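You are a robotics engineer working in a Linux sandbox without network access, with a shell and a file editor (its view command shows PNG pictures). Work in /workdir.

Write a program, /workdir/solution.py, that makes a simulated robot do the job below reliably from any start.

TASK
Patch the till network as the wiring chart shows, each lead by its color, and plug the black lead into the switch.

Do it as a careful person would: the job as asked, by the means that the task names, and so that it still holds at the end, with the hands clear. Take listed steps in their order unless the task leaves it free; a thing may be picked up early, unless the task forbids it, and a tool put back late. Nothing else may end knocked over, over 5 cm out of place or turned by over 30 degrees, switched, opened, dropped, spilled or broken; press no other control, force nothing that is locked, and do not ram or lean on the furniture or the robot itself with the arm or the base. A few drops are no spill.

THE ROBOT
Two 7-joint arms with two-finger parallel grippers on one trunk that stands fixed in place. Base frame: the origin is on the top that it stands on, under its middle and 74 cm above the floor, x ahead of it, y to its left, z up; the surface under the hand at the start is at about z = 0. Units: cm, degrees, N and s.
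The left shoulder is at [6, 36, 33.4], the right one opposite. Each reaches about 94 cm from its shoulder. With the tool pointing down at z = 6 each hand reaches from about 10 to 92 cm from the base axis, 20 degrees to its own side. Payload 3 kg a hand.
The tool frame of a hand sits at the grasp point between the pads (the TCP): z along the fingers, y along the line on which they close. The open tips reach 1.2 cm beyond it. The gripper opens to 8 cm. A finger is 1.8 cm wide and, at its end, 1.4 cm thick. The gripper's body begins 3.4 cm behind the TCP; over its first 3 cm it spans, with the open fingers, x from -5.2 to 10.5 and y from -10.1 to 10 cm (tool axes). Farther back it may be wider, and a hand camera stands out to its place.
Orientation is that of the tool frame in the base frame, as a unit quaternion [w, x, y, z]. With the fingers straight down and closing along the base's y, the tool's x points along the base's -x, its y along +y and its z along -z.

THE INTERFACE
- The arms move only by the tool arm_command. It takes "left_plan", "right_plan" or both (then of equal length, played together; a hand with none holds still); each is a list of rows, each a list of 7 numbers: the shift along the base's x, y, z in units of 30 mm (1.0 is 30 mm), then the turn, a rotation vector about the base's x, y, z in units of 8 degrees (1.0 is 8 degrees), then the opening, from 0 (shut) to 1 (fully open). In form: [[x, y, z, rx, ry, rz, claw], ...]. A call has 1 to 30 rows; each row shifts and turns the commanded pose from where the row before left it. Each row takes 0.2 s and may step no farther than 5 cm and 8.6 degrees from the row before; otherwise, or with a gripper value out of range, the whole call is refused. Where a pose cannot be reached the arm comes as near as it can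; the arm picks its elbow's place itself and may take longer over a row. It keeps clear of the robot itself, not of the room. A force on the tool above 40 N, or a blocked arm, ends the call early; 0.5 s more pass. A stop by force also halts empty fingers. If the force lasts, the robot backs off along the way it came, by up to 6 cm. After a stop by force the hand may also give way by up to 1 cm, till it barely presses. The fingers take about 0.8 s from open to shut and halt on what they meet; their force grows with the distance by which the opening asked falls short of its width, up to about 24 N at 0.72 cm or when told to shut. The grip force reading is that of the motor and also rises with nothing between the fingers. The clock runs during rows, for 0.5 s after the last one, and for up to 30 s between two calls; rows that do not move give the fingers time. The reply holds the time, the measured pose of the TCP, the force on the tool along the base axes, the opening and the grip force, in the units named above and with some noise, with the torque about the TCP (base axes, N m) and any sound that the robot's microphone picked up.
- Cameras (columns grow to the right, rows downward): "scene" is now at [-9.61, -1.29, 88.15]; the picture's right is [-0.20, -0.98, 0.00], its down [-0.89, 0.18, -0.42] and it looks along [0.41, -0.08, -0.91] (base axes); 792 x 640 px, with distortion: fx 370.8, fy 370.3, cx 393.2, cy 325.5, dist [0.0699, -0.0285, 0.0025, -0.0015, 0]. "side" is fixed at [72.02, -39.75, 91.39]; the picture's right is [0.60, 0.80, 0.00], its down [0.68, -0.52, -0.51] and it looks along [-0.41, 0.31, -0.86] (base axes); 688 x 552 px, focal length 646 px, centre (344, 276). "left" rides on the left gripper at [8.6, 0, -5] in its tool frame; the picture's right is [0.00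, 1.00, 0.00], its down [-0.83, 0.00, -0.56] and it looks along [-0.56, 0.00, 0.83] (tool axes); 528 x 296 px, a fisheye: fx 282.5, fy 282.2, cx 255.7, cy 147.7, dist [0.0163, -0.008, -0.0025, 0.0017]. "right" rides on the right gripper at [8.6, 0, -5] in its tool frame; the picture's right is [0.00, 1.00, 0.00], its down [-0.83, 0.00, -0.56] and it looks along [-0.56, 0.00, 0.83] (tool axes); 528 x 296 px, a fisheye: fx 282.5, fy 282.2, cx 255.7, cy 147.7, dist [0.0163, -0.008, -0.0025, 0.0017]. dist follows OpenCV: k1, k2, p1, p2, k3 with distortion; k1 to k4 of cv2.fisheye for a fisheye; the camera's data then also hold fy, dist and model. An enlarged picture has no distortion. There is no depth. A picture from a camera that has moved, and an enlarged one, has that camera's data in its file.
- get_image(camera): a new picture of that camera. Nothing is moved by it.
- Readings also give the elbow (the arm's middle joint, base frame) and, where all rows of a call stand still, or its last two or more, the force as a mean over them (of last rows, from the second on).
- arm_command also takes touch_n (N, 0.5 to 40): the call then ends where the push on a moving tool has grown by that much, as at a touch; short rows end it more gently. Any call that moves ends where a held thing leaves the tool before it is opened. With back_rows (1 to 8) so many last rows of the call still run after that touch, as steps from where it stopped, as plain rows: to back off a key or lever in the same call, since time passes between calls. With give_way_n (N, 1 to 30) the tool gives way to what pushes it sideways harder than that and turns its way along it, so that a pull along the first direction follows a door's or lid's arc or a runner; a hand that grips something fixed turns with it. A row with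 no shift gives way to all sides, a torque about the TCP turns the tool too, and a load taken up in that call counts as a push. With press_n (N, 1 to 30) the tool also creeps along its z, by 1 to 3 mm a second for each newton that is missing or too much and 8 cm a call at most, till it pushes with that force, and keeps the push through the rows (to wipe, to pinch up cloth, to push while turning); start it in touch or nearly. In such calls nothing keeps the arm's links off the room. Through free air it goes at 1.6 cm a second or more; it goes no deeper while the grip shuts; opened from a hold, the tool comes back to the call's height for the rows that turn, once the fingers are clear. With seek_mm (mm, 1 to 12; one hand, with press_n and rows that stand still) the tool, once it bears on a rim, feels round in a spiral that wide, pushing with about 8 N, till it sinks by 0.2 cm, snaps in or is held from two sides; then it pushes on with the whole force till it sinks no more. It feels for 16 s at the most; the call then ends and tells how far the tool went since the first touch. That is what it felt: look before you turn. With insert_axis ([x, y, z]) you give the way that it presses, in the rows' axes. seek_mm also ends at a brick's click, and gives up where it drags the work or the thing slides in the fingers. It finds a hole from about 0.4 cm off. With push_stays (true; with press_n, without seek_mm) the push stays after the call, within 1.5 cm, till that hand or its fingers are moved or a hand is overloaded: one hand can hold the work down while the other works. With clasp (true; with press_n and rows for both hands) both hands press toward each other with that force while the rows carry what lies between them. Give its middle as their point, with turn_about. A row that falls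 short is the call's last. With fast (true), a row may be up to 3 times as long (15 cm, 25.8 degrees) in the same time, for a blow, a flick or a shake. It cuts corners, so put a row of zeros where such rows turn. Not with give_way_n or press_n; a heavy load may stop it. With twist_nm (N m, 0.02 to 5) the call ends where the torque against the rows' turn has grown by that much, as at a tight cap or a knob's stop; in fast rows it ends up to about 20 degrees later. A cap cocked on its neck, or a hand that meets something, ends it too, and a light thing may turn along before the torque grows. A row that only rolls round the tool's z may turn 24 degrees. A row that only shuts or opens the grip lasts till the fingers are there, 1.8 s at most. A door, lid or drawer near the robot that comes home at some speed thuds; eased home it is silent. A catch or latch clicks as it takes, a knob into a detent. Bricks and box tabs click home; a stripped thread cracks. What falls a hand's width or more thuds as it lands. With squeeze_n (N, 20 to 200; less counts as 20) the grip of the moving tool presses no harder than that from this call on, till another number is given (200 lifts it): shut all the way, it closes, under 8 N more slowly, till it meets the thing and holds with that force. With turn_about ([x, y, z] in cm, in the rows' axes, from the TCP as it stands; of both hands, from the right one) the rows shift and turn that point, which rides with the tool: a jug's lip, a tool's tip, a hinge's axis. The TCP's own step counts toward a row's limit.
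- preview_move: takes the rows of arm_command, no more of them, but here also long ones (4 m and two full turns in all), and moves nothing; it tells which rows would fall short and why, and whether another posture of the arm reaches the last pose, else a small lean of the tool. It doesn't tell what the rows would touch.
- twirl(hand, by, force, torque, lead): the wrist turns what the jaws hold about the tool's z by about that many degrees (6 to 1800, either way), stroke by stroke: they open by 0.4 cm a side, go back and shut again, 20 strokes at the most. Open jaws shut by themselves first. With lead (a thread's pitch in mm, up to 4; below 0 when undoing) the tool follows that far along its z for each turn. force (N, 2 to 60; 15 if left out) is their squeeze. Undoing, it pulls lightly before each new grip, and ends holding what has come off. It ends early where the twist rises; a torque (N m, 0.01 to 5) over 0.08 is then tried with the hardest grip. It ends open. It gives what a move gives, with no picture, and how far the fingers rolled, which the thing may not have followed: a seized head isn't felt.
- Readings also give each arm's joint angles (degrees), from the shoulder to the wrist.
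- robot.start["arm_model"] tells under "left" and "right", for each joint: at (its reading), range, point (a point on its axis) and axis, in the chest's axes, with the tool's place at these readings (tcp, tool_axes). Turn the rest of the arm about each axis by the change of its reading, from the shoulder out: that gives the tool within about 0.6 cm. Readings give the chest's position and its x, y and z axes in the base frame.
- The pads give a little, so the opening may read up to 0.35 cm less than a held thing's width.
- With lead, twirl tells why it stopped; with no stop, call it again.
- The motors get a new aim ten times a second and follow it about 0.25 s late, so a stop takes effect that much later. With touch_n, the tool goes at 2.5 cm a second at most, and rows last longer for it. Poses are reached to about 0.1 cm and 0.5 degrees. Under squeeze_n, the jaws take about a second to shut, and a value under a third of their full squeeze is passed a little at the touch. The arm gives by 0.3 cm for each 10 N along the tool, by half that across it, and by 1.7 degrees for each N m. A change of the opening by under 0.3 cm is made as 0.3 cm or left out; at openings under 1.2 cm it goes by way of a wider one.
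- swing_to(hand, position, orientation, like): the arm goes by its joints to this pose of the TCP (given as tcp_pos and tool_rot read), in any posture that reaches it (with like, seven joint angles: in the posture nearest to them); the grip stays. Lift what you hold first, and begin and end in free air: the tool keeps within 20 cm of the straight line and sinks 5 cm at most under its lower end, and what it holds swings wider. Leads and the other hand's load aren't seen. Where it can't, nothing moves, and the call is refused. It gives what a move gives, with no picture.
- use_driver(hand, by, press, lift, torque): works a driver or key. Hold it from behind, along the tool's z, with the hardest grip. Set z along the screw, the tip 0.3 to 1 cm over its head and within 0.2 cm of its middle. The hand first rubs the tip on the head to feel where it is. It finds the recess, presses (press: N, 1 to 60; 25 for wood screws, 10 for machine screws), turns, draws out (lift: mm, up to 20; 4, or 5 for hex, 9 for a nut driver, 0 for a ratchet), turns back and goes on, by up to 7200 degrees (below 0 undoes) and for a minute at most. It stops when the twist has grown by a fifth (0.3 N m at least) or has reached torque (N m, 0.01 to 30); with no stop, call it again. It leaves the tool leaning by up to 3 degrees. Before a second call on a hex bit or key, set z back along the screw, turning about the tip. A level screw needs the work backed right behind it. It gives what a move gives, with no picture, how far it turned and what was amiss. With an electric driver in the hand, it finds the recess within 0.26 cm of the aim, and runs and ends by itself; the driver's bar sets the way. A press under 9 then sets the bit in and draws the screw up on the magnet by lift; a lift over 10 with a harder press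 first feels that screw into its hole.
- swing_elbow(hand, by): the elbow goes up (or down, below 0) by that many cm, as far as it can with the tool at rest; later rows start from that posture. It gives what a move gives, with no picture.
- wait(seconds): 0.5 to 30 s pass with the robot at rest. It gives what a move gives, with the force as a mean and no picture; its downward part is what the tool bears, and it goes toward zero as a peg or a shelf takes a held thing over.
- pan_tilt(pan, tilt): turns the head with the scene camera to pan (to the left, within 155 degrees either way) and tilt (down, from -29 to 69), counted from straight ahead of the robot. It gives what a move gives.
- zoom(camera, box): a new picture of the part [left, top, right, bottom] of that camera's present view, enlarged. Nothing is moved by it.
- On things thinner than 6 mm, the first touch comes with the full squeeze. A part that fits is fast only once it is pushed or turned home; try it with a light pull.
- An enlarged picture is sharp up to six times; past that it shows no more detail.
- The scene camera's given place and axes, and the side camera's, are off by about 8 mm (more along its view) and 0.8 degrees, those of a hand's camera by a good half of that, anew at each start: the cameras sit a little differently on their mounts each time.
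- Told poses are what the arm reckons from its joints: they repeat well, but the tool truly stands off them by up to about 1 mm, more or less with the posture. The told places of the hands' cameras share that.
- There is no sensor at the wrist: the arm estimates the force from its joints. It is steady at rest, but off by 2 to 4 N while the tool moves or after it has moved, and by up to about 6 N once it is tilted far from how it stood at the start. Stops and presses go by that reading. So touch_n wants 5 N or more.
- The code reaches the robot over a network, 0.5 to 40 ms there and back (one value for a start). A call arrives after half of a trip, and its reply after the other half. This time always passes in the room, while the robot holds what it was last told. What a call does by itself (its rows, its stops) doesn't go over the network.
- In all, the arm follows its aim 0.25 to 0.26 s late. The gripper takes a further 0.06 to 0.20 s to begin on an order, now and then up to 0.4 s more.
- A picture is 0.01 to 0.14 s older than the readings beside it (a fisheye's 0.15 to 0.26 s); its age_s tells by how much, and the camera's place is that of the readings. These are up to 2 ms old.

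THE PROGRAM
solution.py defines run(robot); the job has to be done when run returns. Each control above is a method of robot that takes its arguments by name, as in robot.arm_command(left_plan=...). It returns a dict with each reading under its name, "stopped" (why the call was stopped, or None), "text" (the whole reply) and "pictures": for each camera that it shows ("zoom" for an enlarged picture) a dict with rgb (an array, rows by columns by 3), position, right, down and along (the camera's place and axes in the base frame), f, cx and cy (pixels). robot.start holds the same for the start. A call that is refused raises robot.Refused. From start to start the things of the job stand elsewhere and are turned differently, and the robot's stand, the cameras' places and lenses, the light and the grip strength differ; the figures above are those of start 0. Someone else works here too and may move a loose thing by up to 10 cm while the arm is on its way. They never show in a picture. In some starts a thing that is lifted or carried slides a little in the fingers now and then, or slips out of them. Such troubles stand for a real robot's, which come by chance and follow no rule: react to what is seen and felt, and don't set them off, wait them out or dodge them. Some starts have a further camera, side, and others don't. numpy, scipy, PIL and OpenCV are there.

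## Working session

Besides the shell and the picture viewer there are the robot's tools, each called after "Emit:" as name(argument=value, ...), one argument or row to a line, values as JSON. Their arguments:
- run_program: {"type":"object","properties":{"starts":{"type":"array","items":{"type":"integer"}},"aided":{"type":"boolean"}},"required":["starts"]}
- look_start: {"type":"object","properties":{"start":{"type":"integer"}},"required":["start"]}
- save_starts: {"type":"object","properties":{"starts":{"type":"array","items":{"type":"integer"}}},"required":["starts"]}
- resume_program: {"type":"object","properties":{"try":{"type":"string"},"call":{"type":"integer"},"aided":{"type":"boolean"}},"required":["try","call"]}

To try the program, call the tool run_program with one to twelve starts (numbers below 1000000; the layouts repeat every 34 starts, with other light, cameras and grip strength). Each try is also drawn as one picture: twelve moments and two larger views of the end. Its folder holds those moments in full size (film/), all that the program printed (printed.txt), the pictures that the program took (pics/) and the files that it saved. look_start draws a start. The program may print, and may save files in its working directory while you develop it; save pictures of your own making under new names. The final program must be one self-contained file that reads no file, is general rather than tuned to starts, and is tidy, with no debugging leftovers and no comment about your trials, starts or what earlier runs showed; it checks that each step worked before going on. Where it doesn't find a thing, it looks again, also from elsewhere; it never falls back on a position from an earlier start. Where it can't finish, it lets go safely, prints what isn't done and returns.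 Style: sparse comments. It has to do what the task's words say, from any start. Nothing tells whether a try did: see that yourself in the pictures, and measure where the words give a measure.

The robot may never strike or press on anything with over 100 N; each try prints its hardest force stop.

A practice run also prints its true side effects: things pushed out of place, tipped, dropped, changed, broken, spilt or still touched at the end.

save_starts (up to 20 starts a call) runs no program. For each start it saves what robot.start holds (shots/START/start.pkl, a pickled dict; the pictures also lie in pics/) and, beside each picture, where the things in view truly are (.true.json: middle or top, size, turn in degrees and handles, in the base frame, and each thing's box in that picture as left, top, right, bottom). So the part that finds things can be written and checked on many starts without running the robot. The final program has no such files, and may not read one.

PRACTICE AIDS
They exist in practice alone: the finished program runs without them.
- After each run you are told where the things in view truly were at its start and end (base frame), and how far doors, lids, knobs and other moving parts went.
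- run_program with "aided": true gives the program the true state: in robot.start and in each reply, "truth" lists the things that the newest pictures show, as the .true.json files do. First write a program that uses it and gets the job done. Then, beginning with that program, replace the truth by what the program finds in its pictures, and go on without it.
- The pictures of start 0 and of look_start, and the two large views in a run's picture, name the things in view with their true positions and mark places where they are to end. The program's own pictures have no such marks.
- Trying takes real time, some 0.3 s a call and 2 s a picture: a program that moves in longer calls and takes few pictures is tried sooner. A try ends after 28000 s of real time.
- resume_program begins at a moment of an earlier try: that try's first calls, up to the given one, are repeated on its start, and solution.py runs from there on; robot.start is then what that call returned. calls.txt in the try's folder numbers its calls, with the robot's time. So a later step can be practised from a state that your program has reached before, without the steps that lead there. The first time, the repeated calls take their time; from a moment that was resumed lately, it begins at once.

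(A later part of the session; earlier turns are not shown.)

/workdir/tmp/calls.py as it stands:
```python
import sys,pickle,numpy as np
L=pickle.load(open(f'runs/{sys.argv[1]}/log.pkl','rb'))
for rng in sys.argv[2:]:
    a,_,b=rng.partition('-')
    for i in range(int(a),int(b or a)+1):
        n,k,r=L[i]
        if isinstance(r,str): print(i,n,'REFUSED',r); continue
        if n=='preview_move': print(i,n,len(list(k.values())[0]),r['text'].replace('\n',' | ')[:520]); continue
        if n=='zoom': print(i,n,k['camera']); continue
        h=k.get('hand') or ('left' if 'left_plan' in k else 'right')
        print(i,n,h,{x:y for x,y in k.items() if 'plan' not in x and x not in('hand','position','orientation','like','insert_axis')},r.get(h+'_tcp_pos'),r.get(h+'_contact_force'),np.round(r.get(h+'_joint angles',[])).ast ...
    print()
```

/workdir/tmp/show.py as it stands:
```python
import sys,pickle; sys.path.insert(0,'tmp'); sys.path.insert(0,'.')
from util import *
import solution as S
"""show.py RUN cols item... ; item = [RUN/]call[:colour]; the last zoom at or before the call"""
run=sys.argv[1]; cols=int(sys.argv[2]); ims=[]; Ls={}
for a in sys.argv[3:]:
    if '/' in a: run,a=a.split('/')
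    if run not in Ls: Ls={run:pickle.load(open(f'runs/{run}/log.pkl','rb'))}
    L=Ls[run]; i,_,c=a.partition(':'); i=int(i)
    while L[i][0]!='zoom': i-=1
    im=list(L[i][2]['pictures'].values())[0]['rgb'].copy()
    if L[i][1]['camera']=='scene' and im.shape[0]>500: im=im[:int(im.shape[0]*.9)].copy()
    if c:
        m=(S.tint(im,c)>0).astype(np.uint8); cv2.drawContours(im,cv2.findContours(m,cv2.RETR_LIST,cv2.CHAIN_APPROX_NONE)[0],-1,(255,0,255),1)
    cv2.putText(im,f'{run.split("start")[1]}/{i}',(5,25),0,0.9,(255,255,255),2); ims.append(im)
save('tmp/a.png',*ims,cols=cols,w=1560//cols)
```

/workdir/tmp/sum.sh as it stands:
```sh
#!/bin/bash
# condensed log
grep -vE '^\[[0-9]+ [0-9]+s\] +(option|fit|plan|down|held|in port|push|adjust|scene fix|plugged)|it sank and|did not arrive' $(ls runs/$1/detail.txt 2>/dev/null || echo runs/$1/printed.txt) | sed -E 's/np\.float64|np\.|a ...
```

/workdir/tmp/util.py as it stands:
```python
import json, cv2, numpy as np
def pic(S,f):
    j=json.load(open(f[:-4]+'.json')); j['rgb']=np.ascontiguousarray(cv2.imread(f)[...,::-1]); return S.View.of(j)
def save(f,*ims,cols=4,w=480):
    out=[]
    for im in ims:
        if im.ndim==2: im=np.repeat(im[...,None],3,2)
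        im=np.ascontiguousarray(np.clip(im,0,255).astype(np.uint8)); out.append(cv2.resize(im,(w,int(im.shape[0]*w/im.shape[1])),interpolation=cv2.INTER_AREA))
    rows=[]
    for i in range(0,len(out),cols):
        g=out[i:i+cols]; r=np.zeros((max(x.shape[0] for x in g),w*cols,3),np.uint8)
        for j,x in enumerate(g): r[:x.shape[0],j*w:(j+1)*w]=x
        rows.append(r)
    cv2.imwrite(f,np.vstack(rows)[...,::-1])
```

Emit:
run_program(
  starts=[34,35,36,37,38,39,40,41,42,47,48,50],
)

```text
start 34: the program ran to its end; ended at 645 s after 352 calls; force stops 0; side effects: none; picture: runs/034_start34/film.png
truly, at the start (base frame, cm): yellow patch lead middle [21.3, -5.8, 0.3]; yellow plug middle [16.1, 17.5, 0.7], turned 12.0 degrees; yellow plug middle [26.3, -29.2, 0.7], turned -168.0 degrees; green patch lead middle [30.0, 5.2, 0.5]; green plug middle [23.3, 28.1, 0.7], turned 14.0 degrees; green plug middle [35.1, -18.1, 0.7], turned -174.0 degrees; red patch lead middle [28.3, -1.2, 0.3]; red plug middle [32.5, 21.9, 0.7], turned -24.0 degrees; red plug middle [30.3, -24.9, 0.7], turned -169.0 degrees; black power lead middle [30.1, -41.8, 0.6]; black plug middle [30.6, -37.1, 0.7], turned -62.0 degrees; wiring chart middle [61.6, -11.8, 13.3], turned -88.0 degrees; faucet lever middle [38.6, -50.2, 0.8], turned 0.0 degrees; chrome spout nut middle [43.6, -58.0, 0.6], turned -90.0 degrees; red valve cartridge middle [35.8, -58.0, 2.7], turned -70.0 degrees; chrome valve cover middle [43.6, -65.5, 1.6], turned -90.0 degrees
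truly, at the end (base frame, cm): yellow patch lead middle [29.4, 0.7, 2.5]; yellow plug middle [38.9, 17.1, 3.4], turned -90.0 degrees; yellow plug middle [38.9, -15.7, 3.4], turned -91.0 degrees; green patch lead middle [26.9, 1.7, 1.5]; green plug middle [38.9, 12.7, 3.4], turned -90.0 degrees; green plug middle [38.9, -7.3, 3.4], turned -89.0 degrees; red patch lead middle [28.1, -6.0, 2.0]; red plug middle [38.9, 8.3, 3.4], turned -88.0 degrees; red plug middle [38.9, -19.9, 3.4], turned -90.0 degrees; black power lead middle [31.1, -31.8, 1.4]; black plug middle [38.7, -25.7, 3.4], turned -89.0 degrees; red valve cartridge middle [35.8, -58.0, 2.7], turned -70.0 degrees; chrome valve cover middle [43.6, -65.5, 1.6], turned -90.0 degrees; bonnet nut middle [35.8, -65.5, 0.8], turned -90.0 degrees; rubber valve seat middle [28.0, -65.5, 0.8], turned -90.0 degrees; blue index button middle [28.0, -58.0, 0.6], turned -90.0 degrees
All leads are plugged in as the chart shows.
real 748 cpu 41 calls 353

start 35: the program ran to its end; ended at 653 s after 369 calls; force stops 0; side effects: none; picture: runs/034_start35/film.png
truly, at the start (base frame, cm): yellow patch lead middle [25.6, 8.4, 0.3]; yellow plug middle [24.4, 32.3, 0.7], turned 3.0 degrees; yellow plug middle [26.7, -15.5, 0.7], turned -177.0 degrees; green patch lead middle [22.2, -3.6, 0.3]; green plug middle [20.2, 20.2, 0.7], turned 4.0 degrees; green plug middle [24.0, -27.4, 0.7], turned -176.0 degrees; red patch lead middle [32.1, 8.9, 0.3]; red plug middle [31.2, 32.8, 0.7], turned 2.0 degrees; red plug middle [32.9, -14.9, 0.7], turned -178.0 degrees; black power lead middle [30.9, -32.9, 0.6]; black plug middle [36.4, -27.2, 0.7], turned -71.0 degrees; wiring chart middle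 [60.3, -0.5, 13.3], turned -90.0 degrees; faucet lever middle [38.6, -45.2, 0.8], turned 0.0 degrees; chrome spout nut middle [43.6, -53.0, 0.6], turned -90.0 degrees; red valve cartridge middle [35.8, -53.0, 2.7], turned -70.0 degrees; chrome valve cover middle [43.6, -60.5, 1.6], turned -90.0 degrees
truly, at the end (base frame, cm): yellow patch lead middle [30.2, 7.7, 2.4]; yellow plug middle [38.9, 22.1, 3.4], turned -90.0 degrees; yellow plug middle [38.9, -10.7, 3.4], turned -92.0 degrees; green patch lead middle [26.7, 7.2, 1.6]; green plug middle [38.9, 17.7, 3.4], turned -89.0 degrees; green plug middle [38.9, -2.3, 3.4], turned -90.0 degrees; red patch lead middle [28.1, -0.9, 1.6]; red plug middle [38.9, 13.3, 3.4], turned -89.0 degrees; red plug middle [38.9, -14.9, 3.4], turned -92.0 degrees; black power lead middle [31.1, -26.9, 1.3]; black plug middle [38.7, -20.7, 3.4], turned -90.0 degrees; chrome valve cover middle [43.6, -60.5, 1.6], turned -90.0 degrees; bonnet nut middle [35.8, -60.5, 0.8], turned -90.0 degrees; red valve cartridge middle [35.8, -53.0, 2.7], turned -70.0 degrees; rubber valve seat middle [28.0, -60.5, 0.8], turned -90.0 degrees; white bearing ring middle [26.0, -67.5, 0.4], turned -90.0 degrees
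truly, parts that move: line laser power switch turns from 0 (shut) to 50 (open) degrees: -0 at the start, -0 to -0 on the way, -0 at the end
All leads are plugged in as the chart shows.
real 802 cpu 33 calls 370

start 36: the program ran to its end; ended at 892 s after 501 calls; force stops 0; side effects: none; picture: runs/034_start36/film.png
truly, at the start (base frame, cm): yellow patch lead middle [25.9, 3.6, 0.3]; yellow plug middle [27.5, 27.4, 0.7], turned -4.0 degrees; yellow plug middle [24.2, -20.3, 0.7], turned 176.0 degrees; green patch lead middle [19.9, -3.1, 0.3]; green plug middle [16.8, 20.6, 0.7], turned 7.0 degrees; green plug middle [22.9, -26.8, 0.7], turned -173.0 degrees; red patch lead middle [36.1, -6.2, 0.3]; red plug middle [33.5, 17.6, 0.7], turned 6.0 degrees; red plug middle [38.6, -29.9, 0.7], turned -174.0 degrees; black power lead middle [29.6, -40.9, 0.6]; black plug middle [30.9, -36.9, 0.7], turned -76.0 degrees; wiring chart middle [61.5, -7.6, 13.3], turned -91.0 degrees; faucet lever middle [38.6, -50.2, 0.8], turned 0.0 degrees; red valve cartridge middle [35.8, -58.0, 2.7], turned -70.0 degrees; chrome spout nut middle [43.6, -58.0, 0.6], turned -90.0 degrees; blue index button middle [28.0, -58.0, 0.6], turned -90.0 degrees
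truly, at the end (base frame, cm): yellow patch lead middle [29.5, 0.7, 2.0]; yellow plug middle [38.9, 17.1, 3.4], turned -90.0 degrees; yellow plug middle [38.9, -15.7, 3.4], turned -92.0 degrees; green patch lead middle [26.7, 2.2, 1.7]; green plug middle [38.9, 12.7, 3.4], turned -89.0 degrees; green plug middle [38.9, -7.3, 3.4], turned -90.0 degrees; red patch lead middle [28.2, -6.0, 1.6]; red plug middle [38.9, 8.3, 3.4], turned -89.0 degrees; red plug middle [38.9, -19.9, 3.4], turned -91.0 degrees; black power lead middle [29.6, -40.9, 0.6]; black plug middle [30.9, -36.9, 0.7], turned -76.0 degrees; red valve cartridge middle [35.8, -58.0, 2.7], turned -70.0 degrees; chrome valve cover middle [43.6, -65.5, 1.6], turned -90.0 degrees; bonnet nut middle [35.8, -65.5, 0.8], turned -90.0 degrees; rubber valve seat middle [28.0, -65.5, 0.8], turned -90.0 degrees; blue index button middle [28.0, -58.0, 0.6], turned -90.0 degrees
truly, parts that move: line laser power switch turns from 0 (shut) to 50 (open) degrees: -0 at the start, -0 to -0 on the way, -0 at the end
Not done: black in POWER
real 855 cpu 62 calls 502

start 37: the program ran to its end; ended at 584 s after 325 calls; force stops 0; side effects: none; picture: runs/034_start37/film.png
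truly, at the start (base frame, cm): yellow patch lead middle [35.1, 15.2, 0.3]; yellow plug middle [33.4, 39.0, 0.7], turned 2.0 degrees; yellow plug middle [36.8, -8.6, 0.7], turned -176.0 degrees; green patch lead middle [21.5, 1.0, 0.3]; green plug middle [18.1, 24.6, 0.7], turned 8.0 degrees; green plug middle [24.7, -22.7, 0.7], turned -172.0 degrees; red patch lead middle [32.9, 6.8, 0.3]; red plug middle [35.5, 30.6, 0.7], turned -9.0 degrees; red plug middle [30.6, -17.0, 0.7], turned 175.0 degrees; black power lead middle [29.5, -28.1, 0.6]; black plug middle [32.6, -22.0, 0.7], turned -75.0 degrees; wiring chart middle [61.4, 2.0, 13.3], turned -90.0 degrees; faucet lever middle [38.6, -40.2, 0.8], turned 0.0 degrees; chrome spout nut middle [43.6, -48.0, 0.6], turned -90.0 degrees; red valve cartridge middle [35.8, -48.0, 2.7], turned -70.0 degrees; chrome valve cover middle [43.6, -55.5, 1.6], turned -90.0 degrees
truly, at the end (base frame, cm): yellow patch lead middle [29.6, 10.5, 1.6]; yellow plug middle [38.9, 27.1, 3.4], turned -88.0 degrees; yellow plug middle [38.9, -5.7, 3.4], turned -91.0 degrees; green patch lead middle [26.7, 12.2, 1.7]; green plug middle [38.9, 22.7, 3.4], turned -90.0 degrees; green plug middle [38.9, 2.7, 3.4], turned -90.0 degrees; red patch lead middle [29.0, 3.0, 2.0]; red plug middle [38.9, 18.3, 3.4], turned -90.0 degrees; red plug middle [38.9, -9.9, 3.4], turned -88.0 degrees; black power lead middle [31.1, -22.1, 1.4]; black plug middle [38.7, -15.7, 3.4], turned -90.0 degrees; chrome valve cover middle [43.6, -55.5, 1.6], turned -90.0 degrees; bonnet nut middle [35.8, -55.5, 0.8], turned -90.0 degrees; swing spout middle [24.5, -77.8, 3.5], turned 0.0 degrees; rubber valve seat middle [28.0, -55.5, 0.8], turned -90.0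 degrees; white bearing ring middle [26.0, -62.5, 0.4], turned -90.0 degrees
truly, parts that move: line laser power switch turns from 0 (shut) to 50 (open) degrees: -0 at the start, -0 to -0 on the way, -0 at the end
All leads are plugged in as the chart shows.
real 656 cpu 36 calls 326

start 38: the program ran to its end; ended at 846 s after 437 calls; force stops 0; side effects: none; picture: runs/034_start38/film.png
truly, at the start (base frame, cm): yellow patch lead middle [29.5, 22.8, 0.3]; yellow plug middle [28.4, 46.6, 0.7], turned 2.0 degrees; yellow plug middle [30.5, -1.1, 0.7], turned -178.0 degrees; green patch lead middle [9.2, -1.0, 0.3]; green plug middle [4.9, 22.5, 0.7], turned 10.0 degrees; green plug middle [13.3, -24.5, 0.7], turned -170.0 degrees; red patch lead middle [23.1, 6.2, 0.3]; red plug middle [23.6, 30.1, 0.7], turned -1.0 degrees; red plug middle [22.5, -17.7, 0.7], turned 179.0 degrees; black power lead middle [25.0, -25.8, 0.6]; black plug middle [27.1, -21.7, 0.7], turned -71.0 degrees; wiring chart middle [56.3, 10.6, 13.3], turned -90.0 degrees
truly, at the end (base frame, cm): yellow patch lead middle [25.4, 14.9, 2.2]; yellow plug middle [33.9, 32.1, 3.4], turned -89.0 degrees; yellow plug middle [33.9, -0.7, 3.4], turned -92.0 degrees; green patch lead middle [21.7, 17.2, 1.8]; green plug middle [33.9, 27.7, 3.4], turned -89.0 degrees; green plug middle [33.9, 7.7, 3.4], turned -90.0 degrees; red patch lead middle [23.1, 8.8, 1.7]; red plug middle [33.9, 23.3, 3.4], turned -89.0 degrees; red plug middle [33.8, -4.9, 3.4], turned -91.0 degrees; black power lead middle [26.1, -16.5, 1.5]; black plug middle [33.7, -10.7, 3.4], turned -89.0 degrees; faucet leaflet middle [55.4, -73.0, 13.3], turned -90.0 degrees; chrome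 valve cover middle [38.6, -50.5, 1.6], turned -90.0 degrees; swing spout middle [19.5, -72.8, 3.5], turned 0.0 degrees; bonnet nut middle [30.8, -50.5, 0.8], turned -90.0 degrees; white bearing ring middle [21.0, -57.5, 0.4], turned -90.0 degrees
truly, parts that move: line laser power switch turns from 0 (shut) to 50 (open) degrees: -0 at the start, -0 to -0 on the way, -0 at the end; line laser pendulum lock turns from 0 (shut) to 50 (open) degrees: -0 at the start, -0 to -0 on the way, -0 at the end
All leads are plugged in as the chart shows.
real 900 cpu 50 calls 438

start 39: the program ran to its end; ended at 617 s after 330 calls; force stops 0; side effects: none; picture: runs/034_start39/film.png
truly, at the start (base frame, cm): yellow patch lead middle [35.3, 16.3, 0.3]; yellow plug middle [36.7, 40.1, 0.7], turned -2.0 degrees; yellow plug middle [33.2, -7.6, 0.7], turned 175.0 degrees; green patch lead middle [19.2, -6.1, 0.3]; green plug middle [18.5, 17.8, 0.7], turned 2.0 degrees; green plug middle [19.8, -30.0, 0.7], turned -178.0 degrees; red patch lead middle [32.6, 9.7, 0.3]; red plug middle [34.7, 33.5, 0.7], turned -6.0 degrees; red plug middle [30.6, -14.2, 0.7], turned 174.0 degrees; black power lead middle [29.6, -30.6, 0.6]; black plug middle [30.6, -25.1, 0.7], turned -64.0 degrees; wiring chart middle [62.1, 5.6, 13.3], turned -89.0 degrees; faucet lever middle [38.6, -40.2, 0.8], turned 0.0 degrees; chrome spout nut middle [43.6, -48.0, 0.6], turned -90.0 degrees; red valve cartridge middle [35.8, -48.0, 2.7], turned -70.0 degrees; chrome valve cover middle [43.6, -55.5, 1.6], turned -90.0 degrees
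truly, at the end (base frame, cm): yellow patch lead middle [29.6, 10.5, 1.7]; yellow plug middle [38.9, 27.1, 3.4], turned -89.0 degrees; yellow plug middle [38.9, -5.7, 3.4], turned -91.0 degrees; green patch lead middle [26.7, 12.2, 1.7]; green plug middle [38.9, 22.7, 3.4], turned -89.0 degrees; green plug middle [38.9, 2.7, 3.4], turned -90.0 degrees; red patch lead middle [28.2, 3.9, 1.6]; red plug middle [38.9, 18.3, 3.4], turned -89.0 degrees; red plug middle [38.9, -9.9, 3.4], turned -90.0 degrees; black power lead middle [31.1, -21.8, 1.5]; black plug middle [38.7, -15.7, 3.4], turned -90.0 degrees; chrome valve cover middle [43.6, -55.5, 1.6], turned -90.0 degrees; bonnet nut middle [35.8, -55.5, 0.8], turned -90.0 degrees; swing spout middle [24.5, -77.8, 3.5], turned 0.0 degrees; rubber valve seat middle [28.0, -55.5, 0.8], turned -90.0 degrees; white bearing ring middle [26.0, -62.5, 0.4], turned -90.0 degrees
truly, parts that move: line laser power switch turns from 0 (shut) to 50 (open) degrees: -0 at the start, -0 to -0 on the way, -0 at the end
All leads are plugged in as the chart shows.
real 686 cpu 38 calls 331

start 40: the program ran to its end; ended at 552 s after 295 calls; force stops 0; side effects: none; picture: runs/034_start40/film.png
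truly, at the start (base frame, cm): yellow patch lead middle [31.6, 16.0, 0.5]; yellow plug middle [26.7, 39.4, 0.7], turned 10.0 degrees; yellow plug middle [34.1, -7.7, 0.7], turned 180.0 degrees; green patch lead middle [21.6, 6.2, 0.3]; green plug middle [24.0, 30.0, 0.7], turned -6.0 degrees; green plug middle [19.1, -17.5, 0.7], turned 174.0 degrees; red patch lead middle [32.4, 11.0, 0.3]; red plug middle [32.6, 34.2, 0.7], turned 14.0 degrees; red plug middle [27.6, -12.2, 0.7], turned 170.0 degrees; black power lead middle [31.0, -27.4, 0.6]; black plug middle [36.8, -21.7, 0.7], turned -72.0 degrees; wiring chart middle [60.9, 0.2, 13.3], turned -88.0 degrees; line laser power switch middle [98.4, -31.0, 44.4], turned to -0.0 degrees (shut 0.0, open 50.0); faucet lever middle [38.6, -40.2, 0.8], turned 0.0 degrees; chrome spout nut middle [43.6, -48.0, 0.6], turned -90.0 degrees
truly, at the end (base frame, cm): yellow patch lead middle [29.5, 10.5, 1.7]; yellow plug middle [38.9, 27.1, 3.4], turned -88.0 degrees; yellow plug middle [38.9, -5.7, 3.4], turned -92.0 degrees; green patch lead middle [26.7, 12.1, 1.7]; green plug middle [38.9, 22.7, 3.4], turned -89.0 degrees; green plug middle [38.8, 2.7, 3.4], turned -90.0 degrees; red patch lead middle [28.1, 4.0, 1.6]; red plug middle [38.9, 18.3, 3.4], turned -89.0 degrees; red plug middle [38.9, -9.9, 3.4], turned -91.0 degrees; black power lead middle [31.1, -21.9, 1.4]; black plug middle [38.7, -15.7, 3.4], turned -90.0 degrees; chrome valve cover middle [43.6, -55.5, 1.6], turned -90.0 degrees; bonnet nut middle [35.8, -55.5, 0.8], turned -90.0 degrees; swing spout middle [24.5, -77.8, 3.5], turned 0.0 degrees; rubber valve seat middle [28.0, -55.5, 0.8], turned -90.0 degrees; white bearing ring middle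 [26.0, -62.5, 0.4], turned -90.0 degrees
truly, parts that move: line laser power switch turns from 0 (shut) to 50 (open) degrees: -0 at the start, -0 to -0 on the way, -0 at the end
All leads are plugged in as the chart shows.
real 687 cpu 28 calls 296

start 41: the program ran to its end; ended at 2790 s after 1486 calls; force stops 0; side effects: none; picture: runs/034_start41/film.png
truly, at the start (base frame, cm): yellow patch lead middle [32.3, -29.1, 0.3]; yellow plug middle [17.5, -10.4, 0.7], turned 38.0 degrees; yellow plug middle [47.2, -47.9, 0.7], turned -141.0 degrees; green patch lead middle [24.1, -23.3, 0.4]; green plug middle [7.0, -6.6, 0.7], turned 44.0 degrees; green plug middle [42.1, -39.0, 0.7], turned -125.0 degrees; red patch lead middle [30.4, -11.0, 0.3]; red plug middle [11.8, 4.0, 0.7], turned 51.0 degrees; red plug middle [49.0, -26.0, 0.7], turned -129.0 degrees; black power lead middle [54.0, -40.0, 0.6]; black plug middle [52.6, -32.1, 0.7], turned -30.0 degrees; wiring chart middle [56.3, 3.0, 13.3], turned -43.0 degrees; faucet lever middle [69.9, -43.5, 0.8], turned 45.0 degrees; blue index button middle [67.9, -56.5, 0.6], turned -45.0 degrees
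truly, at the end (base frame, cm): yellow patch lead middle [28.2, -12.1, 4.4]; yellow plug middle [22.4, 4.2, 3.4], turned -47.0 degrees; yellow plug middle [45.6, -19.0, 3.4], turned -45.0 degrees; green patch lead middle [43.7, -20.8, 4.9]; green plug middle [54.9, -37.7, 1.5], turned 161.0 degrees; green plug middle [39.7, -13.1, 3.4], turned -44.0 degrees; red patch lead middle [33.3, -20.7, 1.6]; red plug middle [28.7, -2.0, 3.4], turned -43.0 degrees; red plug middle [48.6, -21.9, 3.4], turned -46.0 degrees; black power lead middle [50.9, -35.4, 1.4]; black plug middle [52.6, -26.1, 3.4], turned -45.0 degrees
Not done: green in PRINTER
real 3660 cpu 173 calls 1487

start 42: the program ran to its end; ended at 688 s after 370 calls; force stops 0; side effects: none; picture: runs/034_start42/film.png
truly, at the start (base frame, cm): yellow patch lead middle [18.7, 30.4, 0.3]; yellow plug middle [19.1, 54.3, 0.7], turned -1.0 degrees; yellow plug middle [18.2, 6.5, 0.7], turned 179.0 degrees; green patch lead middle [21.1, 36.9, 0.3]; green plug middle [20.3, 60.8, 0.7], turned 2.0 degrees; green plug middle [21.7, 13.0, 0.7], turned -178.0 degrees; red patch lead middle [35.2, 44.1, 0.3]; red plug middle [32.9, 67.9, 0.7], turned 5.0 degrees; red plug middle [37.4, 20.3, 0.7], turned -175.0 degrees; black power lead middle [30.8, -0.4, 0.6]; black plug middle [34.7, 3.7, 0.7], turned -71.0 degrees; wiring chart middle [61.6, 30.8, 13.3], turned -89.0 degrees; faucet lever middle [38.6, -10.2, 0.8], turned 0.0 degrees; chrome spout nut middle [43.6, -18.0, 0.6], turned -90.0 degrees; red valve cartridge middle [35.8, -18.0, 2.7], turned -70.0 degrees
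truly, at the end (base frame, cm): yellow patch lead middle [29.5, 40.6, 2.5]; yellow plug middle [38.9, 57.1, 3.4], turned -90.0 degrees; yellow plug middle [38.9, 24.3, 3.4], turned -91.0 degrees; green patch lead middle [26.8, 42.2, 1.6]; green plug middle [38.9, 52.7, 3.4], turned -90.0 degrees; green plug middle [38.9, 32.7, 3.4], turned -90.0 degrees; red patch lead middle [28.2, 33.9, 1.7]; red plug middle [38.9, 48.3, 3.4], turned -89.0 degrees; red plug middle [38.9, 20.1, 3.4], turned -90.0 degrees; black power lead middle [31.0, 8.5, 1.6]; black plug middle [38.7, 14.3, 3.5], turned -90.0 degrees; blue valve cartridge middle [35.8, -70.5, 2.7], turned -120.0 degrees; chrome valve cover middle [43.6, -78.0, 1.6], turned -90.0 degrees; swing spout middle [24.5, -47.8, 3.5], turned 0.0 degrees; faucet leaflet middle [60.4, -48.0, 13.3], turned -90.0 degrees; faucet lever middle [38.6, -85.8, 0.8], turned 0.0 degrees
All leads are plugged in as the chart shows.
real 761 cpu 39 calls 371

start 47: the program ran to its end; ended at 798 s after 423 calls; force stops 0; side effects: none; picture: runs/034_start47/film.png
truly, at the start (base frame, cm): yellow patch lead middle [34.8, 18.6, 0.3]; yellow plug middle [36.9, 42.4, 0.7], turned -5.0 degrees; yellow plug middle [32.6, -5.2, 0.7], turned 175.0 degrees; green patch lead middle [21.6, -0.4, 0.3]; green plug middle [23.1, 23.4, 0.7], turned -4.0 degrees; green plug middle [19.9, -24.3, 0.7], turned 176.0 degrees; red patch lead middle [27.4, 0.8, 0.3]; red plug middle [31.2, 24.4, 0.7], turned -9.0 degrees; red plug middle [23.6, -22.8, 0.7], turned 171.0 degrees; black power lead middle [30.6, -28.8, 0.6]; black plug middle [35.3, -24.2, 0.7], turned -76.0 degrees; wiring chart middle [61.4, 5.4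, 13.3], turned -87.0 degrees; faucet lever middle [38.6, -40.2, 0.8], turned 0.0 degrees; chrome spout nut middle [43.6, -48.0, 0.6], turned -90.0 degrees; red valve cartridge middle [35.8, -48.0, 2.7], turned -70.0 degrees; chrome valve cover middle [43.6, -55.5, 1.6], turned -90.0 degrees
truly, at the end (base frame, cm): yellow patch lead middle [29.6, 10.5, 1.7]; yellow plug middle [38.9, 27.1, 3.4], turned -88.0 degrees; yellow plug middle [38.9, -5.7, 3.4], turned -91.0 degrees; green patch lead middle [26.7, 12.2, 1.7]; green plug middle [38.9, 22.7, 3.4], turned -89.0 degrees; green plug middle [38.9, 2.7, 3.4], turned -90.0 degrees; red patch lead middle [28.1, 3.8, 1.7]; red plug middle [38.9, 18.3, 3.4], turned -88.0 degrees; red plug middle [38.8, -9.9, 3.4], turned -90.0 degrees; black power lead middle [31.1, -21.7, 1.4]; black plug middle [38.7, -15.7, 3.4], turned -90.0 degrees; chrome valve cover middle [43.6, -55.5, 1.6], turned -90.0 degrees; bonnet nut middle [35.8, -55.5, 0.8], turned -90.0 degrees; swing spout middle [24.5, -77.8, 3.5], turned 0.0 degrees; rubber valve seat middle [28.0, -55.5, 0.8], turned -90.0 degrees; white bearing ring middle [26.0, -62.5, 0.4], turned -90.0 degrees
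truly, parts that move: line laser power switch turns from 0 (shut) to 50 (open) degrees: -0 at the start, -0 to -0 on the way, -0 at the end
All leads are plugged in as the chart shows.
real 832 cpu 48 calls 424

start 48: the program ran to its end; ended at 510 s after 291 calls; force stops 0; side effects: none; picture: runs/034_start48/film.png
truly, at the start (base frame, cm): yellow patch lead middle [29.8, 0.8, 0.3]; yellow plug middle [33.6, 24.4, 0.7], turned -9.0 degrees; yellow plug middle [25.9, -22.8, 0.7], turned 171.0 degrees; green patch lead middle [16.3, -1.3, 0.3]; green plug middle [18.0, 22.5, 0.7], turned -4.0 degrees; green plug middle [14.3, -25.2, 0.7], turned 176.0 degrees; red patch lead middle [37.0, 16.6, 0.3]; red plug middle [37.3, 40.5, 0.7], turned -1.0 degrees; red plug middle [36.7, -7.3, 0.7], turned 179.0 degrees; black power lead middle [30.8, -28.6, 0.6]; black plug middle [36.0, -24.2, 0.7], turned -77.0 degrees; wiring chart middle [61.1, 3.1, 13.3], turned -92.0 degrees; faucet lever middle [38.6, -40.2, 0.8], turned 0.0 degrees; chrome spout nut middle [43.6, -48.0, 0.6], turned -90.0 degrees; red valve cartridge middle [35.8, -48.0, 2.7], turned -70.0 degrees; chrome valve cover middle [43.6, -55.5, 1.6], turned -90.0 degrees
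truly, at the end (base frame, cm): yellow patch lead middle [29.7, 10.5, 1.7]; yellow plug middle [38.9, 27.1, 3.4], turned -90.0 degrees; yellow plug middle [38.9, -5.7, 3.4], turned -90.0 degrees; green patch lead middle [26.7, 12.3, 1.7]; green plug middle [38.9, 22.7, 3.4], turned -90.0 degrees; green plug middle [38.9, 2.7, 3.4], turned -90.0 degrees; red patch lead middle [28.2, 4.0, 1.6]; red plug middle [38.9, 18.3, 3.4], turned -90.0 degrees; red plug middle [38.9, -9.9, 3.4], turned -90.0 degrees; black power lead middle [31.1, -21.8, 1.4]; black plug middle [38.7, -15.7, 3.4], turned -90.0 degrees; chrome valve cover middle [43.6, -55.5, 1.6], turned -90.0 degrees; bonnet nut middle [35.8, -55.5, 0.8], turned -90.0 degrees; swing spout middle [24.5, -77.8, 3.5], turned 0.0 degrees; rubber valve seat middle [28.0, -55.5, 0.8], turned -90.0 degrees; white bearing ring middle [26.0, -62.5, 0.4], turned -90.0 degrees
truly, parts that move: line laser power switch turns from 0 (shut) to 50 (open) degrees: -0 at the start, -0 to -0 on the way, -0 at the end
All leads are plugged in as the chart shows.
real 584 cpu 30 calls 292

start 50: the program ran to its end; ended at 816 s after 433 calls; force stops 0; side effects: none; picture: runs/034_start50/film.png
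truly, at the start (base frame, cm): yellow patch lead middle [31.7, 21.4, 0.3]; yellow plug middle [25.6, 44.4, 0.7], turned 19.0 degrees; yellow plug middle [35.9, -2.1, 0.7], turned -171.0 degrees; green patch lead middle [22.3, 5.9, 0.3]; green plug middle [27.6, 29.1, 0.7], turned -10.0 degrees; green plug middle [15.7, -17.1, 0.7], turned 164.0 degrees; red patch lead middle [32.6, 12.5, 0.5]; red plug middle [36.2, 35.9, 0.7], turned -2.0 degrees; red plug middle [26.7, -10.6, 0.7], turned 168.0 degrees; black power lead middle [29.1, -18.1, 0.6]; black plug middle [31.8, -12.2, 0.7], turned -75.0 degrees; wiring chart middle [61.6, 12.7, 13.3], turned -89.0 degrees; faucet lever middle [38.6, -30.2, 0.8], turned 0.0 degrees; chrome spout nut middle [43.6, -38.0, 0.6], turned -90.0 degrees; red valve cartridge middle [35.8, -38.0, 2.7], turned -70.0 degrees
truly, at the end (base frame, cm): yellow patch lead middle [29.8, 20.1, 1.6]; yellow plug middle [38.9, 37.1, 3.4], turned -89.0 degrees; yellow plug middle [38.9, 4.3, 3.4], turned -90.0 degrees; green patch lead middle [26.7, 22.3, 1.7]; green plug middle [38.9, 32.7, 3.4], turned -90.0 degrees; green plug middle [38.9, 12.7, 3.4], turned -90.0 degrees; red patch lead middle [28.8, 15.8, 1.8]; red plug middle [38.9, 28.3, 3.4], turned -91.0 degrees; red plug middle [38.9, 0.1, 3.4], turned -90.0 degrees; black power lead middle [31.1, -11.8, 1.5]; black plug middle [38.7, -5.7, 3.4], turned -90.0 degrees; swing spout middle [24.5, -67.8, 3.5], turned 0.0 degrees; faucet leaflet middle [60.4, -68.0, 13.3], turned -90.0 degrees; white bearing ring middle [26.0, -52.5, 0.4], turned -90.0 degrees; chrome valve cover middle [43.6, -45.5, 1.6], turned -90.0 degrees; bonnet nut middle [35.8, -45.5, 0.8], turned -90.0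 degrees
truly, parts that move: line laser power switch turns from 0 (shut) to 50 (open) degrees: -0 at the start, -0 to -0 on the way, -0 at the end
All leads are plugged in as the chart shows.
real 888 cpu 52 calls 434
```

```bash
cd /workdir; tmp/sum.sh 034_start36 150 | uniq -c | tail -42; echo; tmp/sum.sh 034_start41 130 | grep -v snagged | head -90
```

```text
      1 [45 58s] DO red 2 plug right [-6. -1. 2. 96. 0. -9.] True
      1 [57 75s] width 1.43
      1 [66 91s] depth 1.352 pitch 0 True [ 1.85 -0.02 0.04 0.12 -1.73 -0.46] [-3.7 0.2 1.9] []
      1 [71 110s] DO red 7 cable left [-10. -32. 1. -60. 0. 0.] False
      1 [83 126s] width 0.37
      1 [84 128s] destinations 0 200 [-11. -46. -86.] 14.5 0.33
      1 [92 141s] snagged [(0.0), (0.0), (0.0)] [-11.38 -27.76 10.94 -87.98 0.08 0.08] [ 0.4 1.8 -1.2]
      1 [96 155s] DO red 7 plug left [ -8. -42. 2. -51. 0. 9.] True
      1 [108 172s] width 1.43
      1  # 109  5 (left hand): the held thing left the tool []
      1 [114 190s] DO red 7 cable left [-11. -38. 1. -54. 0. 0.] False
      1 [126 206s] width 0.37
      1 [127 209s] destinations 0 200 [ -7. -38. -6.] 4.0 1.00
      1 [135 222s] snagged [(0.0), (0.0), (0.0)] [-13.1 -37.22 10.95 -9.22 0.02 -0.23] [ 1. -0.2 -1.6]
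      1 [139 238s] DO red 7 plug left [-10. -41. 1. -55. 0. 0.] True
      1 [151 254s] width 1.43
      1 [160 268s] depth 1.41 pitch 0 True [ 1.91 -0.05 0.07 -0.33 -0.84 0.8 ] [-3.2 0.9 -1.3] []
      1 [165 286s] DO yellow 6 plug left [-15. -36. 2. -91. 0. 0.] True
      1 [177 303s] width 1.4
      1 [186 318s] depth 1.347 pitch 0 True [ 1.85 -0.05 0.11 -0.04 -1.95 1.36] [-1.5 -0.4 -0.7] []
      1 [191 337s] DO yellow 0 plug right [-13. 4. 1. 76. 0. 0.] True
      1 [203 354s] width 1.43
      1 [212 370s] depth 1.255 pitch 0 True [ 1.75 0.02 0.07 -0.09 -1.57 -0.36] [-3.2 0.5 0.5] []
      1 [217 389s] DO green 1 plug right [-22. 2. 2. 97. 14. 0.] True
      1 [229 404s] width 1.43
      1 [238 423s] depth 1.3 pitch 0 True [ 1.8 -0.03 0.03 0.09 -1.45 -0.41] [-2.1 -1.2 1.5] []
      1 [243 443s] DO green 4 plug left [-17. -41. 2. -83. 14. 0.] True
      1 [255 456s] width 1.43
      1 [264 476s] depth 1.472 pitch 0 True [ 1.97 -0.01 -0. -0.32 -2.27 1.45] [-3.9 2.7 2.1] []
      1 [301 540s] DO black 8 cable right [ -3. -55. 1. 31. 0. 0.] False
      1 the black cable is no longer there
     12 no way is seen to take a lead (black)
      1 [476 844s] DO black 8 cable right [ -7. -58. 1. 50. -12. 0.] False
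      1 the black cable is no longer there
      1 [495 879s] DO black 8 cable right [ -7. -58. 1. -115. 0. 0.] False
      1 the black cable is no longer there
      1 Not done: black in POWER
      1 real 855 cpu 62 calls 502

[45 68s] DO red 2 plug right [-8. 5. 1. 96. 0. 0.] True
[57 86s] width 1.42
[66 104s] depth 1.302 pitch 0 True [ 1.8 0.01 0.03 -0.45 -1.11 0.56] [-2.83 -0.14 -0.8 ] []
[72 117s] DO red 7 cable left [-10. -33. 1. -54. 0. 0.] False
[84 135s] width 0.35
[85 137s] destinations 0 200 [-11. -38. -52.] 4.8 0.87
[97 170s] DO red 7 plug right [-12. -37. 1. -47. 0. 0.] True
[108 184s] width 1.42
[117 198s] depth 1.322 pitch 0 True [ 1.82 -0.04 0.1 -0.45 -1.1 0.04] [-2.48 -1.91 -1.3 ] []
[121 213s] DO yellow 0 plug right [-14. -9. 1. 83. -10. 0.] True
[133 232s] width 1.42
[140 242s] destinations 0 200 [-11. -4. 53.] 5.5 0.89
[152 271s] DO yellow 0 plug right [-11. -6. 1. 37. 0. 0.] True
[164 287s] width 1.42
[166 289s] destinations 0 200 [-5. -2. 6.] 5.1 0.81
 # 169  11 (right hand): the force on the tool changed by as much as was asked []
[178 316s] DO yellow 6 plug right [-21. -43. 1. -94. 0. 0.] True
[189 330s] width 1.42
[198 350s] depth 0.624 pitch 0 False [ 1.12 -0. 0.29 0.21 -0.7 0.82] [-1.49 -0.07 -1.3 ] []
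[207 372s] depth 0.835 pitch 0 False [ 1.34 0.03 0.58 -0.84 -0.09 1.28] [-1.98 -1.69 -1.4 ] []
 # 208 None ['heard: snap']
[214 393s] DO yellow 0 plug right [-6. -1. 2. 45. 0. -9.] True
[226 408s] width 1.42
[235 423s] depth 1.367 pitch 0 True [ 1.87 -0.04 0.01 0.04 -1.85 -0.33] [-0.28 -0.57 -2. ] []
[240 440s] DO green 4 plug right [-15. -43. 1. -94. 0. 0.] True
[251 452s] width 1.42
 # 260 None ['heard: snap']
[260 478s] depth 1.346 pitch 0 True [ 1.85 -0.05 -0.02 0.18 -0.1 -0.04] [-9.97 0.51 -2.2 ] []
[269 496s] DO green 1 cable left [ -17. 2. 1. -228. 0. 0.] False
the left arm cannot get there
[275 506s] DO green 1 cable left [ -14. -1. 1. -226. 0. 0.] False
[287 520s] width 0.41
[288 522s] destinations 0 200 [-15. -2. 81.] 17.7 0.45
[308 564s] DO green 1 cable left [ -20. -2. 1. -214. 0. 0.] False
[320 579s] width 0.41
[321 581s] destinations 0 200 [-17. -34. 127.] 12.0 0.87
[333 622s] DO green 1 plug right [-13. -40. 1. -3. 0. 0.] False
[344 634s] width 1.39
[345 636s] destinations 0 200 [-13. -8. -49.] 17.4 0.46
 # 377  14 (right hand): the force on the tool changed by as much as was asked []
 # 378  2 (right hand): the force on the tool changed by as much as was asked []
 # 381  5 (right hand): the force on the tool changed by as much as was asked []
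 # 384  3 (right hand): the force on the tool changed by as much as was asked []
 # 387  6 (right hand): the force on the tool changed by as much as was asked []
 # 393 None ['heard: thud']
[394 716s] DO green 1 plug left [-17. -25. 1. -9. 0. 0.] False
[406 731s] width 1.33
[407 733s] destinations 0 200 [-11. -32. 235.] 36.7 0.00
[427 771s] DO green 1 plug right [ -9. -35. 2. 150. -10. 0.] True
[438 786s] width 1.83
[439 788s] destinations 0 200 [-15. -38. 111.] 3.1 0.93
[450 817s] DO green 1 plug right [-13. -40. 2. 160. 7. 5.] True
the green lead cannot be taken that way
[459 844s] DO green 1 cable right [ -9. -42. 1. -12. 0. 0.] False
[470 856s] width 0.35
[471 858s] destinations 0 200 [-23. -40. 114.] 6.0 0.96
[482 885s] DO green 1 plug right [-17. -40. 1. 134. 0. 0.] True
[493 899s] width 1.86
[494 901s] destinations 0 200 [-17. -38. 103.] 2.6 1.00
[505 928s] DO green 1 turn right [ -9. -43. 1. 46. 0. 0.] False
[516 941s] width 0.38
[517 943s] destinations 66.0 200 [-17. -34. 122.] 7.9 0.78
[530 980s] DO green 1 slide right [ -7. -43. 1. 0. 0. 0.] False
 # 542  25 (right hand): the force on the tool changed by as much as was asked []
[542 995s] slid [-5.73 -0.03 0.17] [-0.21 -1.2 1.3 ]
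[545 1011s] DO green 1 plug right [-15. -38. 1. 124. 0. 0.] True
the green plug lies on its side
[555 1038s] DO green 1 turn right [ -8. -42. 1. -132. -12. 0.] False
[566 1051s] width 0.41
[567 1053s] destinations 66.0 200 [-11. -56. 262.] 33.7 0.00
[579 1089s] DO green 1 plug right [ -8. -49. 1. 24. 0. 0.] False
[590 1100s] width 1.39
[591 1102s] destinations 0 200 [-19. -44. 116.] 4.5 1.00
[602 1129s] DO green 1 plug right [-16. -40. 1. -51. 0. 0.] False
[613 1140s] width 1.33
[614 1143s] destinations 0 200 [-19. -44. 115.] 3.9 1.00
[625 1168s] DO green 1 cable right [-13. -43. 1. 133. 0. 0.] False
[636 1182s] width 0.35
[637 1184s] destinations 0 200 [ -9. -50. -602.] 90.4 0.00
[661 1232s] DO green 1 slide right [ -2. -42. 1. 0. 8. 0.] False
[673 1248s] slid [-7.92 -0.05 0.01] [-1.27 0.99 -1.7 ]
[676 1264s] DO green 1 slide right [ -2. -46. 1. 0. 15. 0.] False
 # 688  30 (right hand): the force on the tool changed by as much as was asked []
[688 1281s] slid [-8.48 -0.06 0.36] [-1.2 -1.91 1.9 ]
[691 1296s] DO green 1 cable right [-13. -41. 1. 89. 0. 0.] False
 # 701  7 (right hand): the force on the tool changed by as much as was asked []
[703 1312s] width 0.35
[704 1314s] destinations 0 200 [-17. -36. 72.] 9.1 0.80
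[715 1343s] DO green 1 plug right [-21. -40. 1. -45. 0. 0.] False
[726 1355s] width 1.33
```

```bash
cd /workdir && python3 tmp/calls.py 034_start36 288-312 | cut -c1-60 | grep zoom; python3 tmp/show.py 034_start36 3 289:black 294:black 300:black 306:black 309:black 475:black 482:black 484:black 494:black
```

```text
289 zoom scene
293 zoom right
299 zoom right
305 zoom right
308 zoom scene
312 zoom right
```

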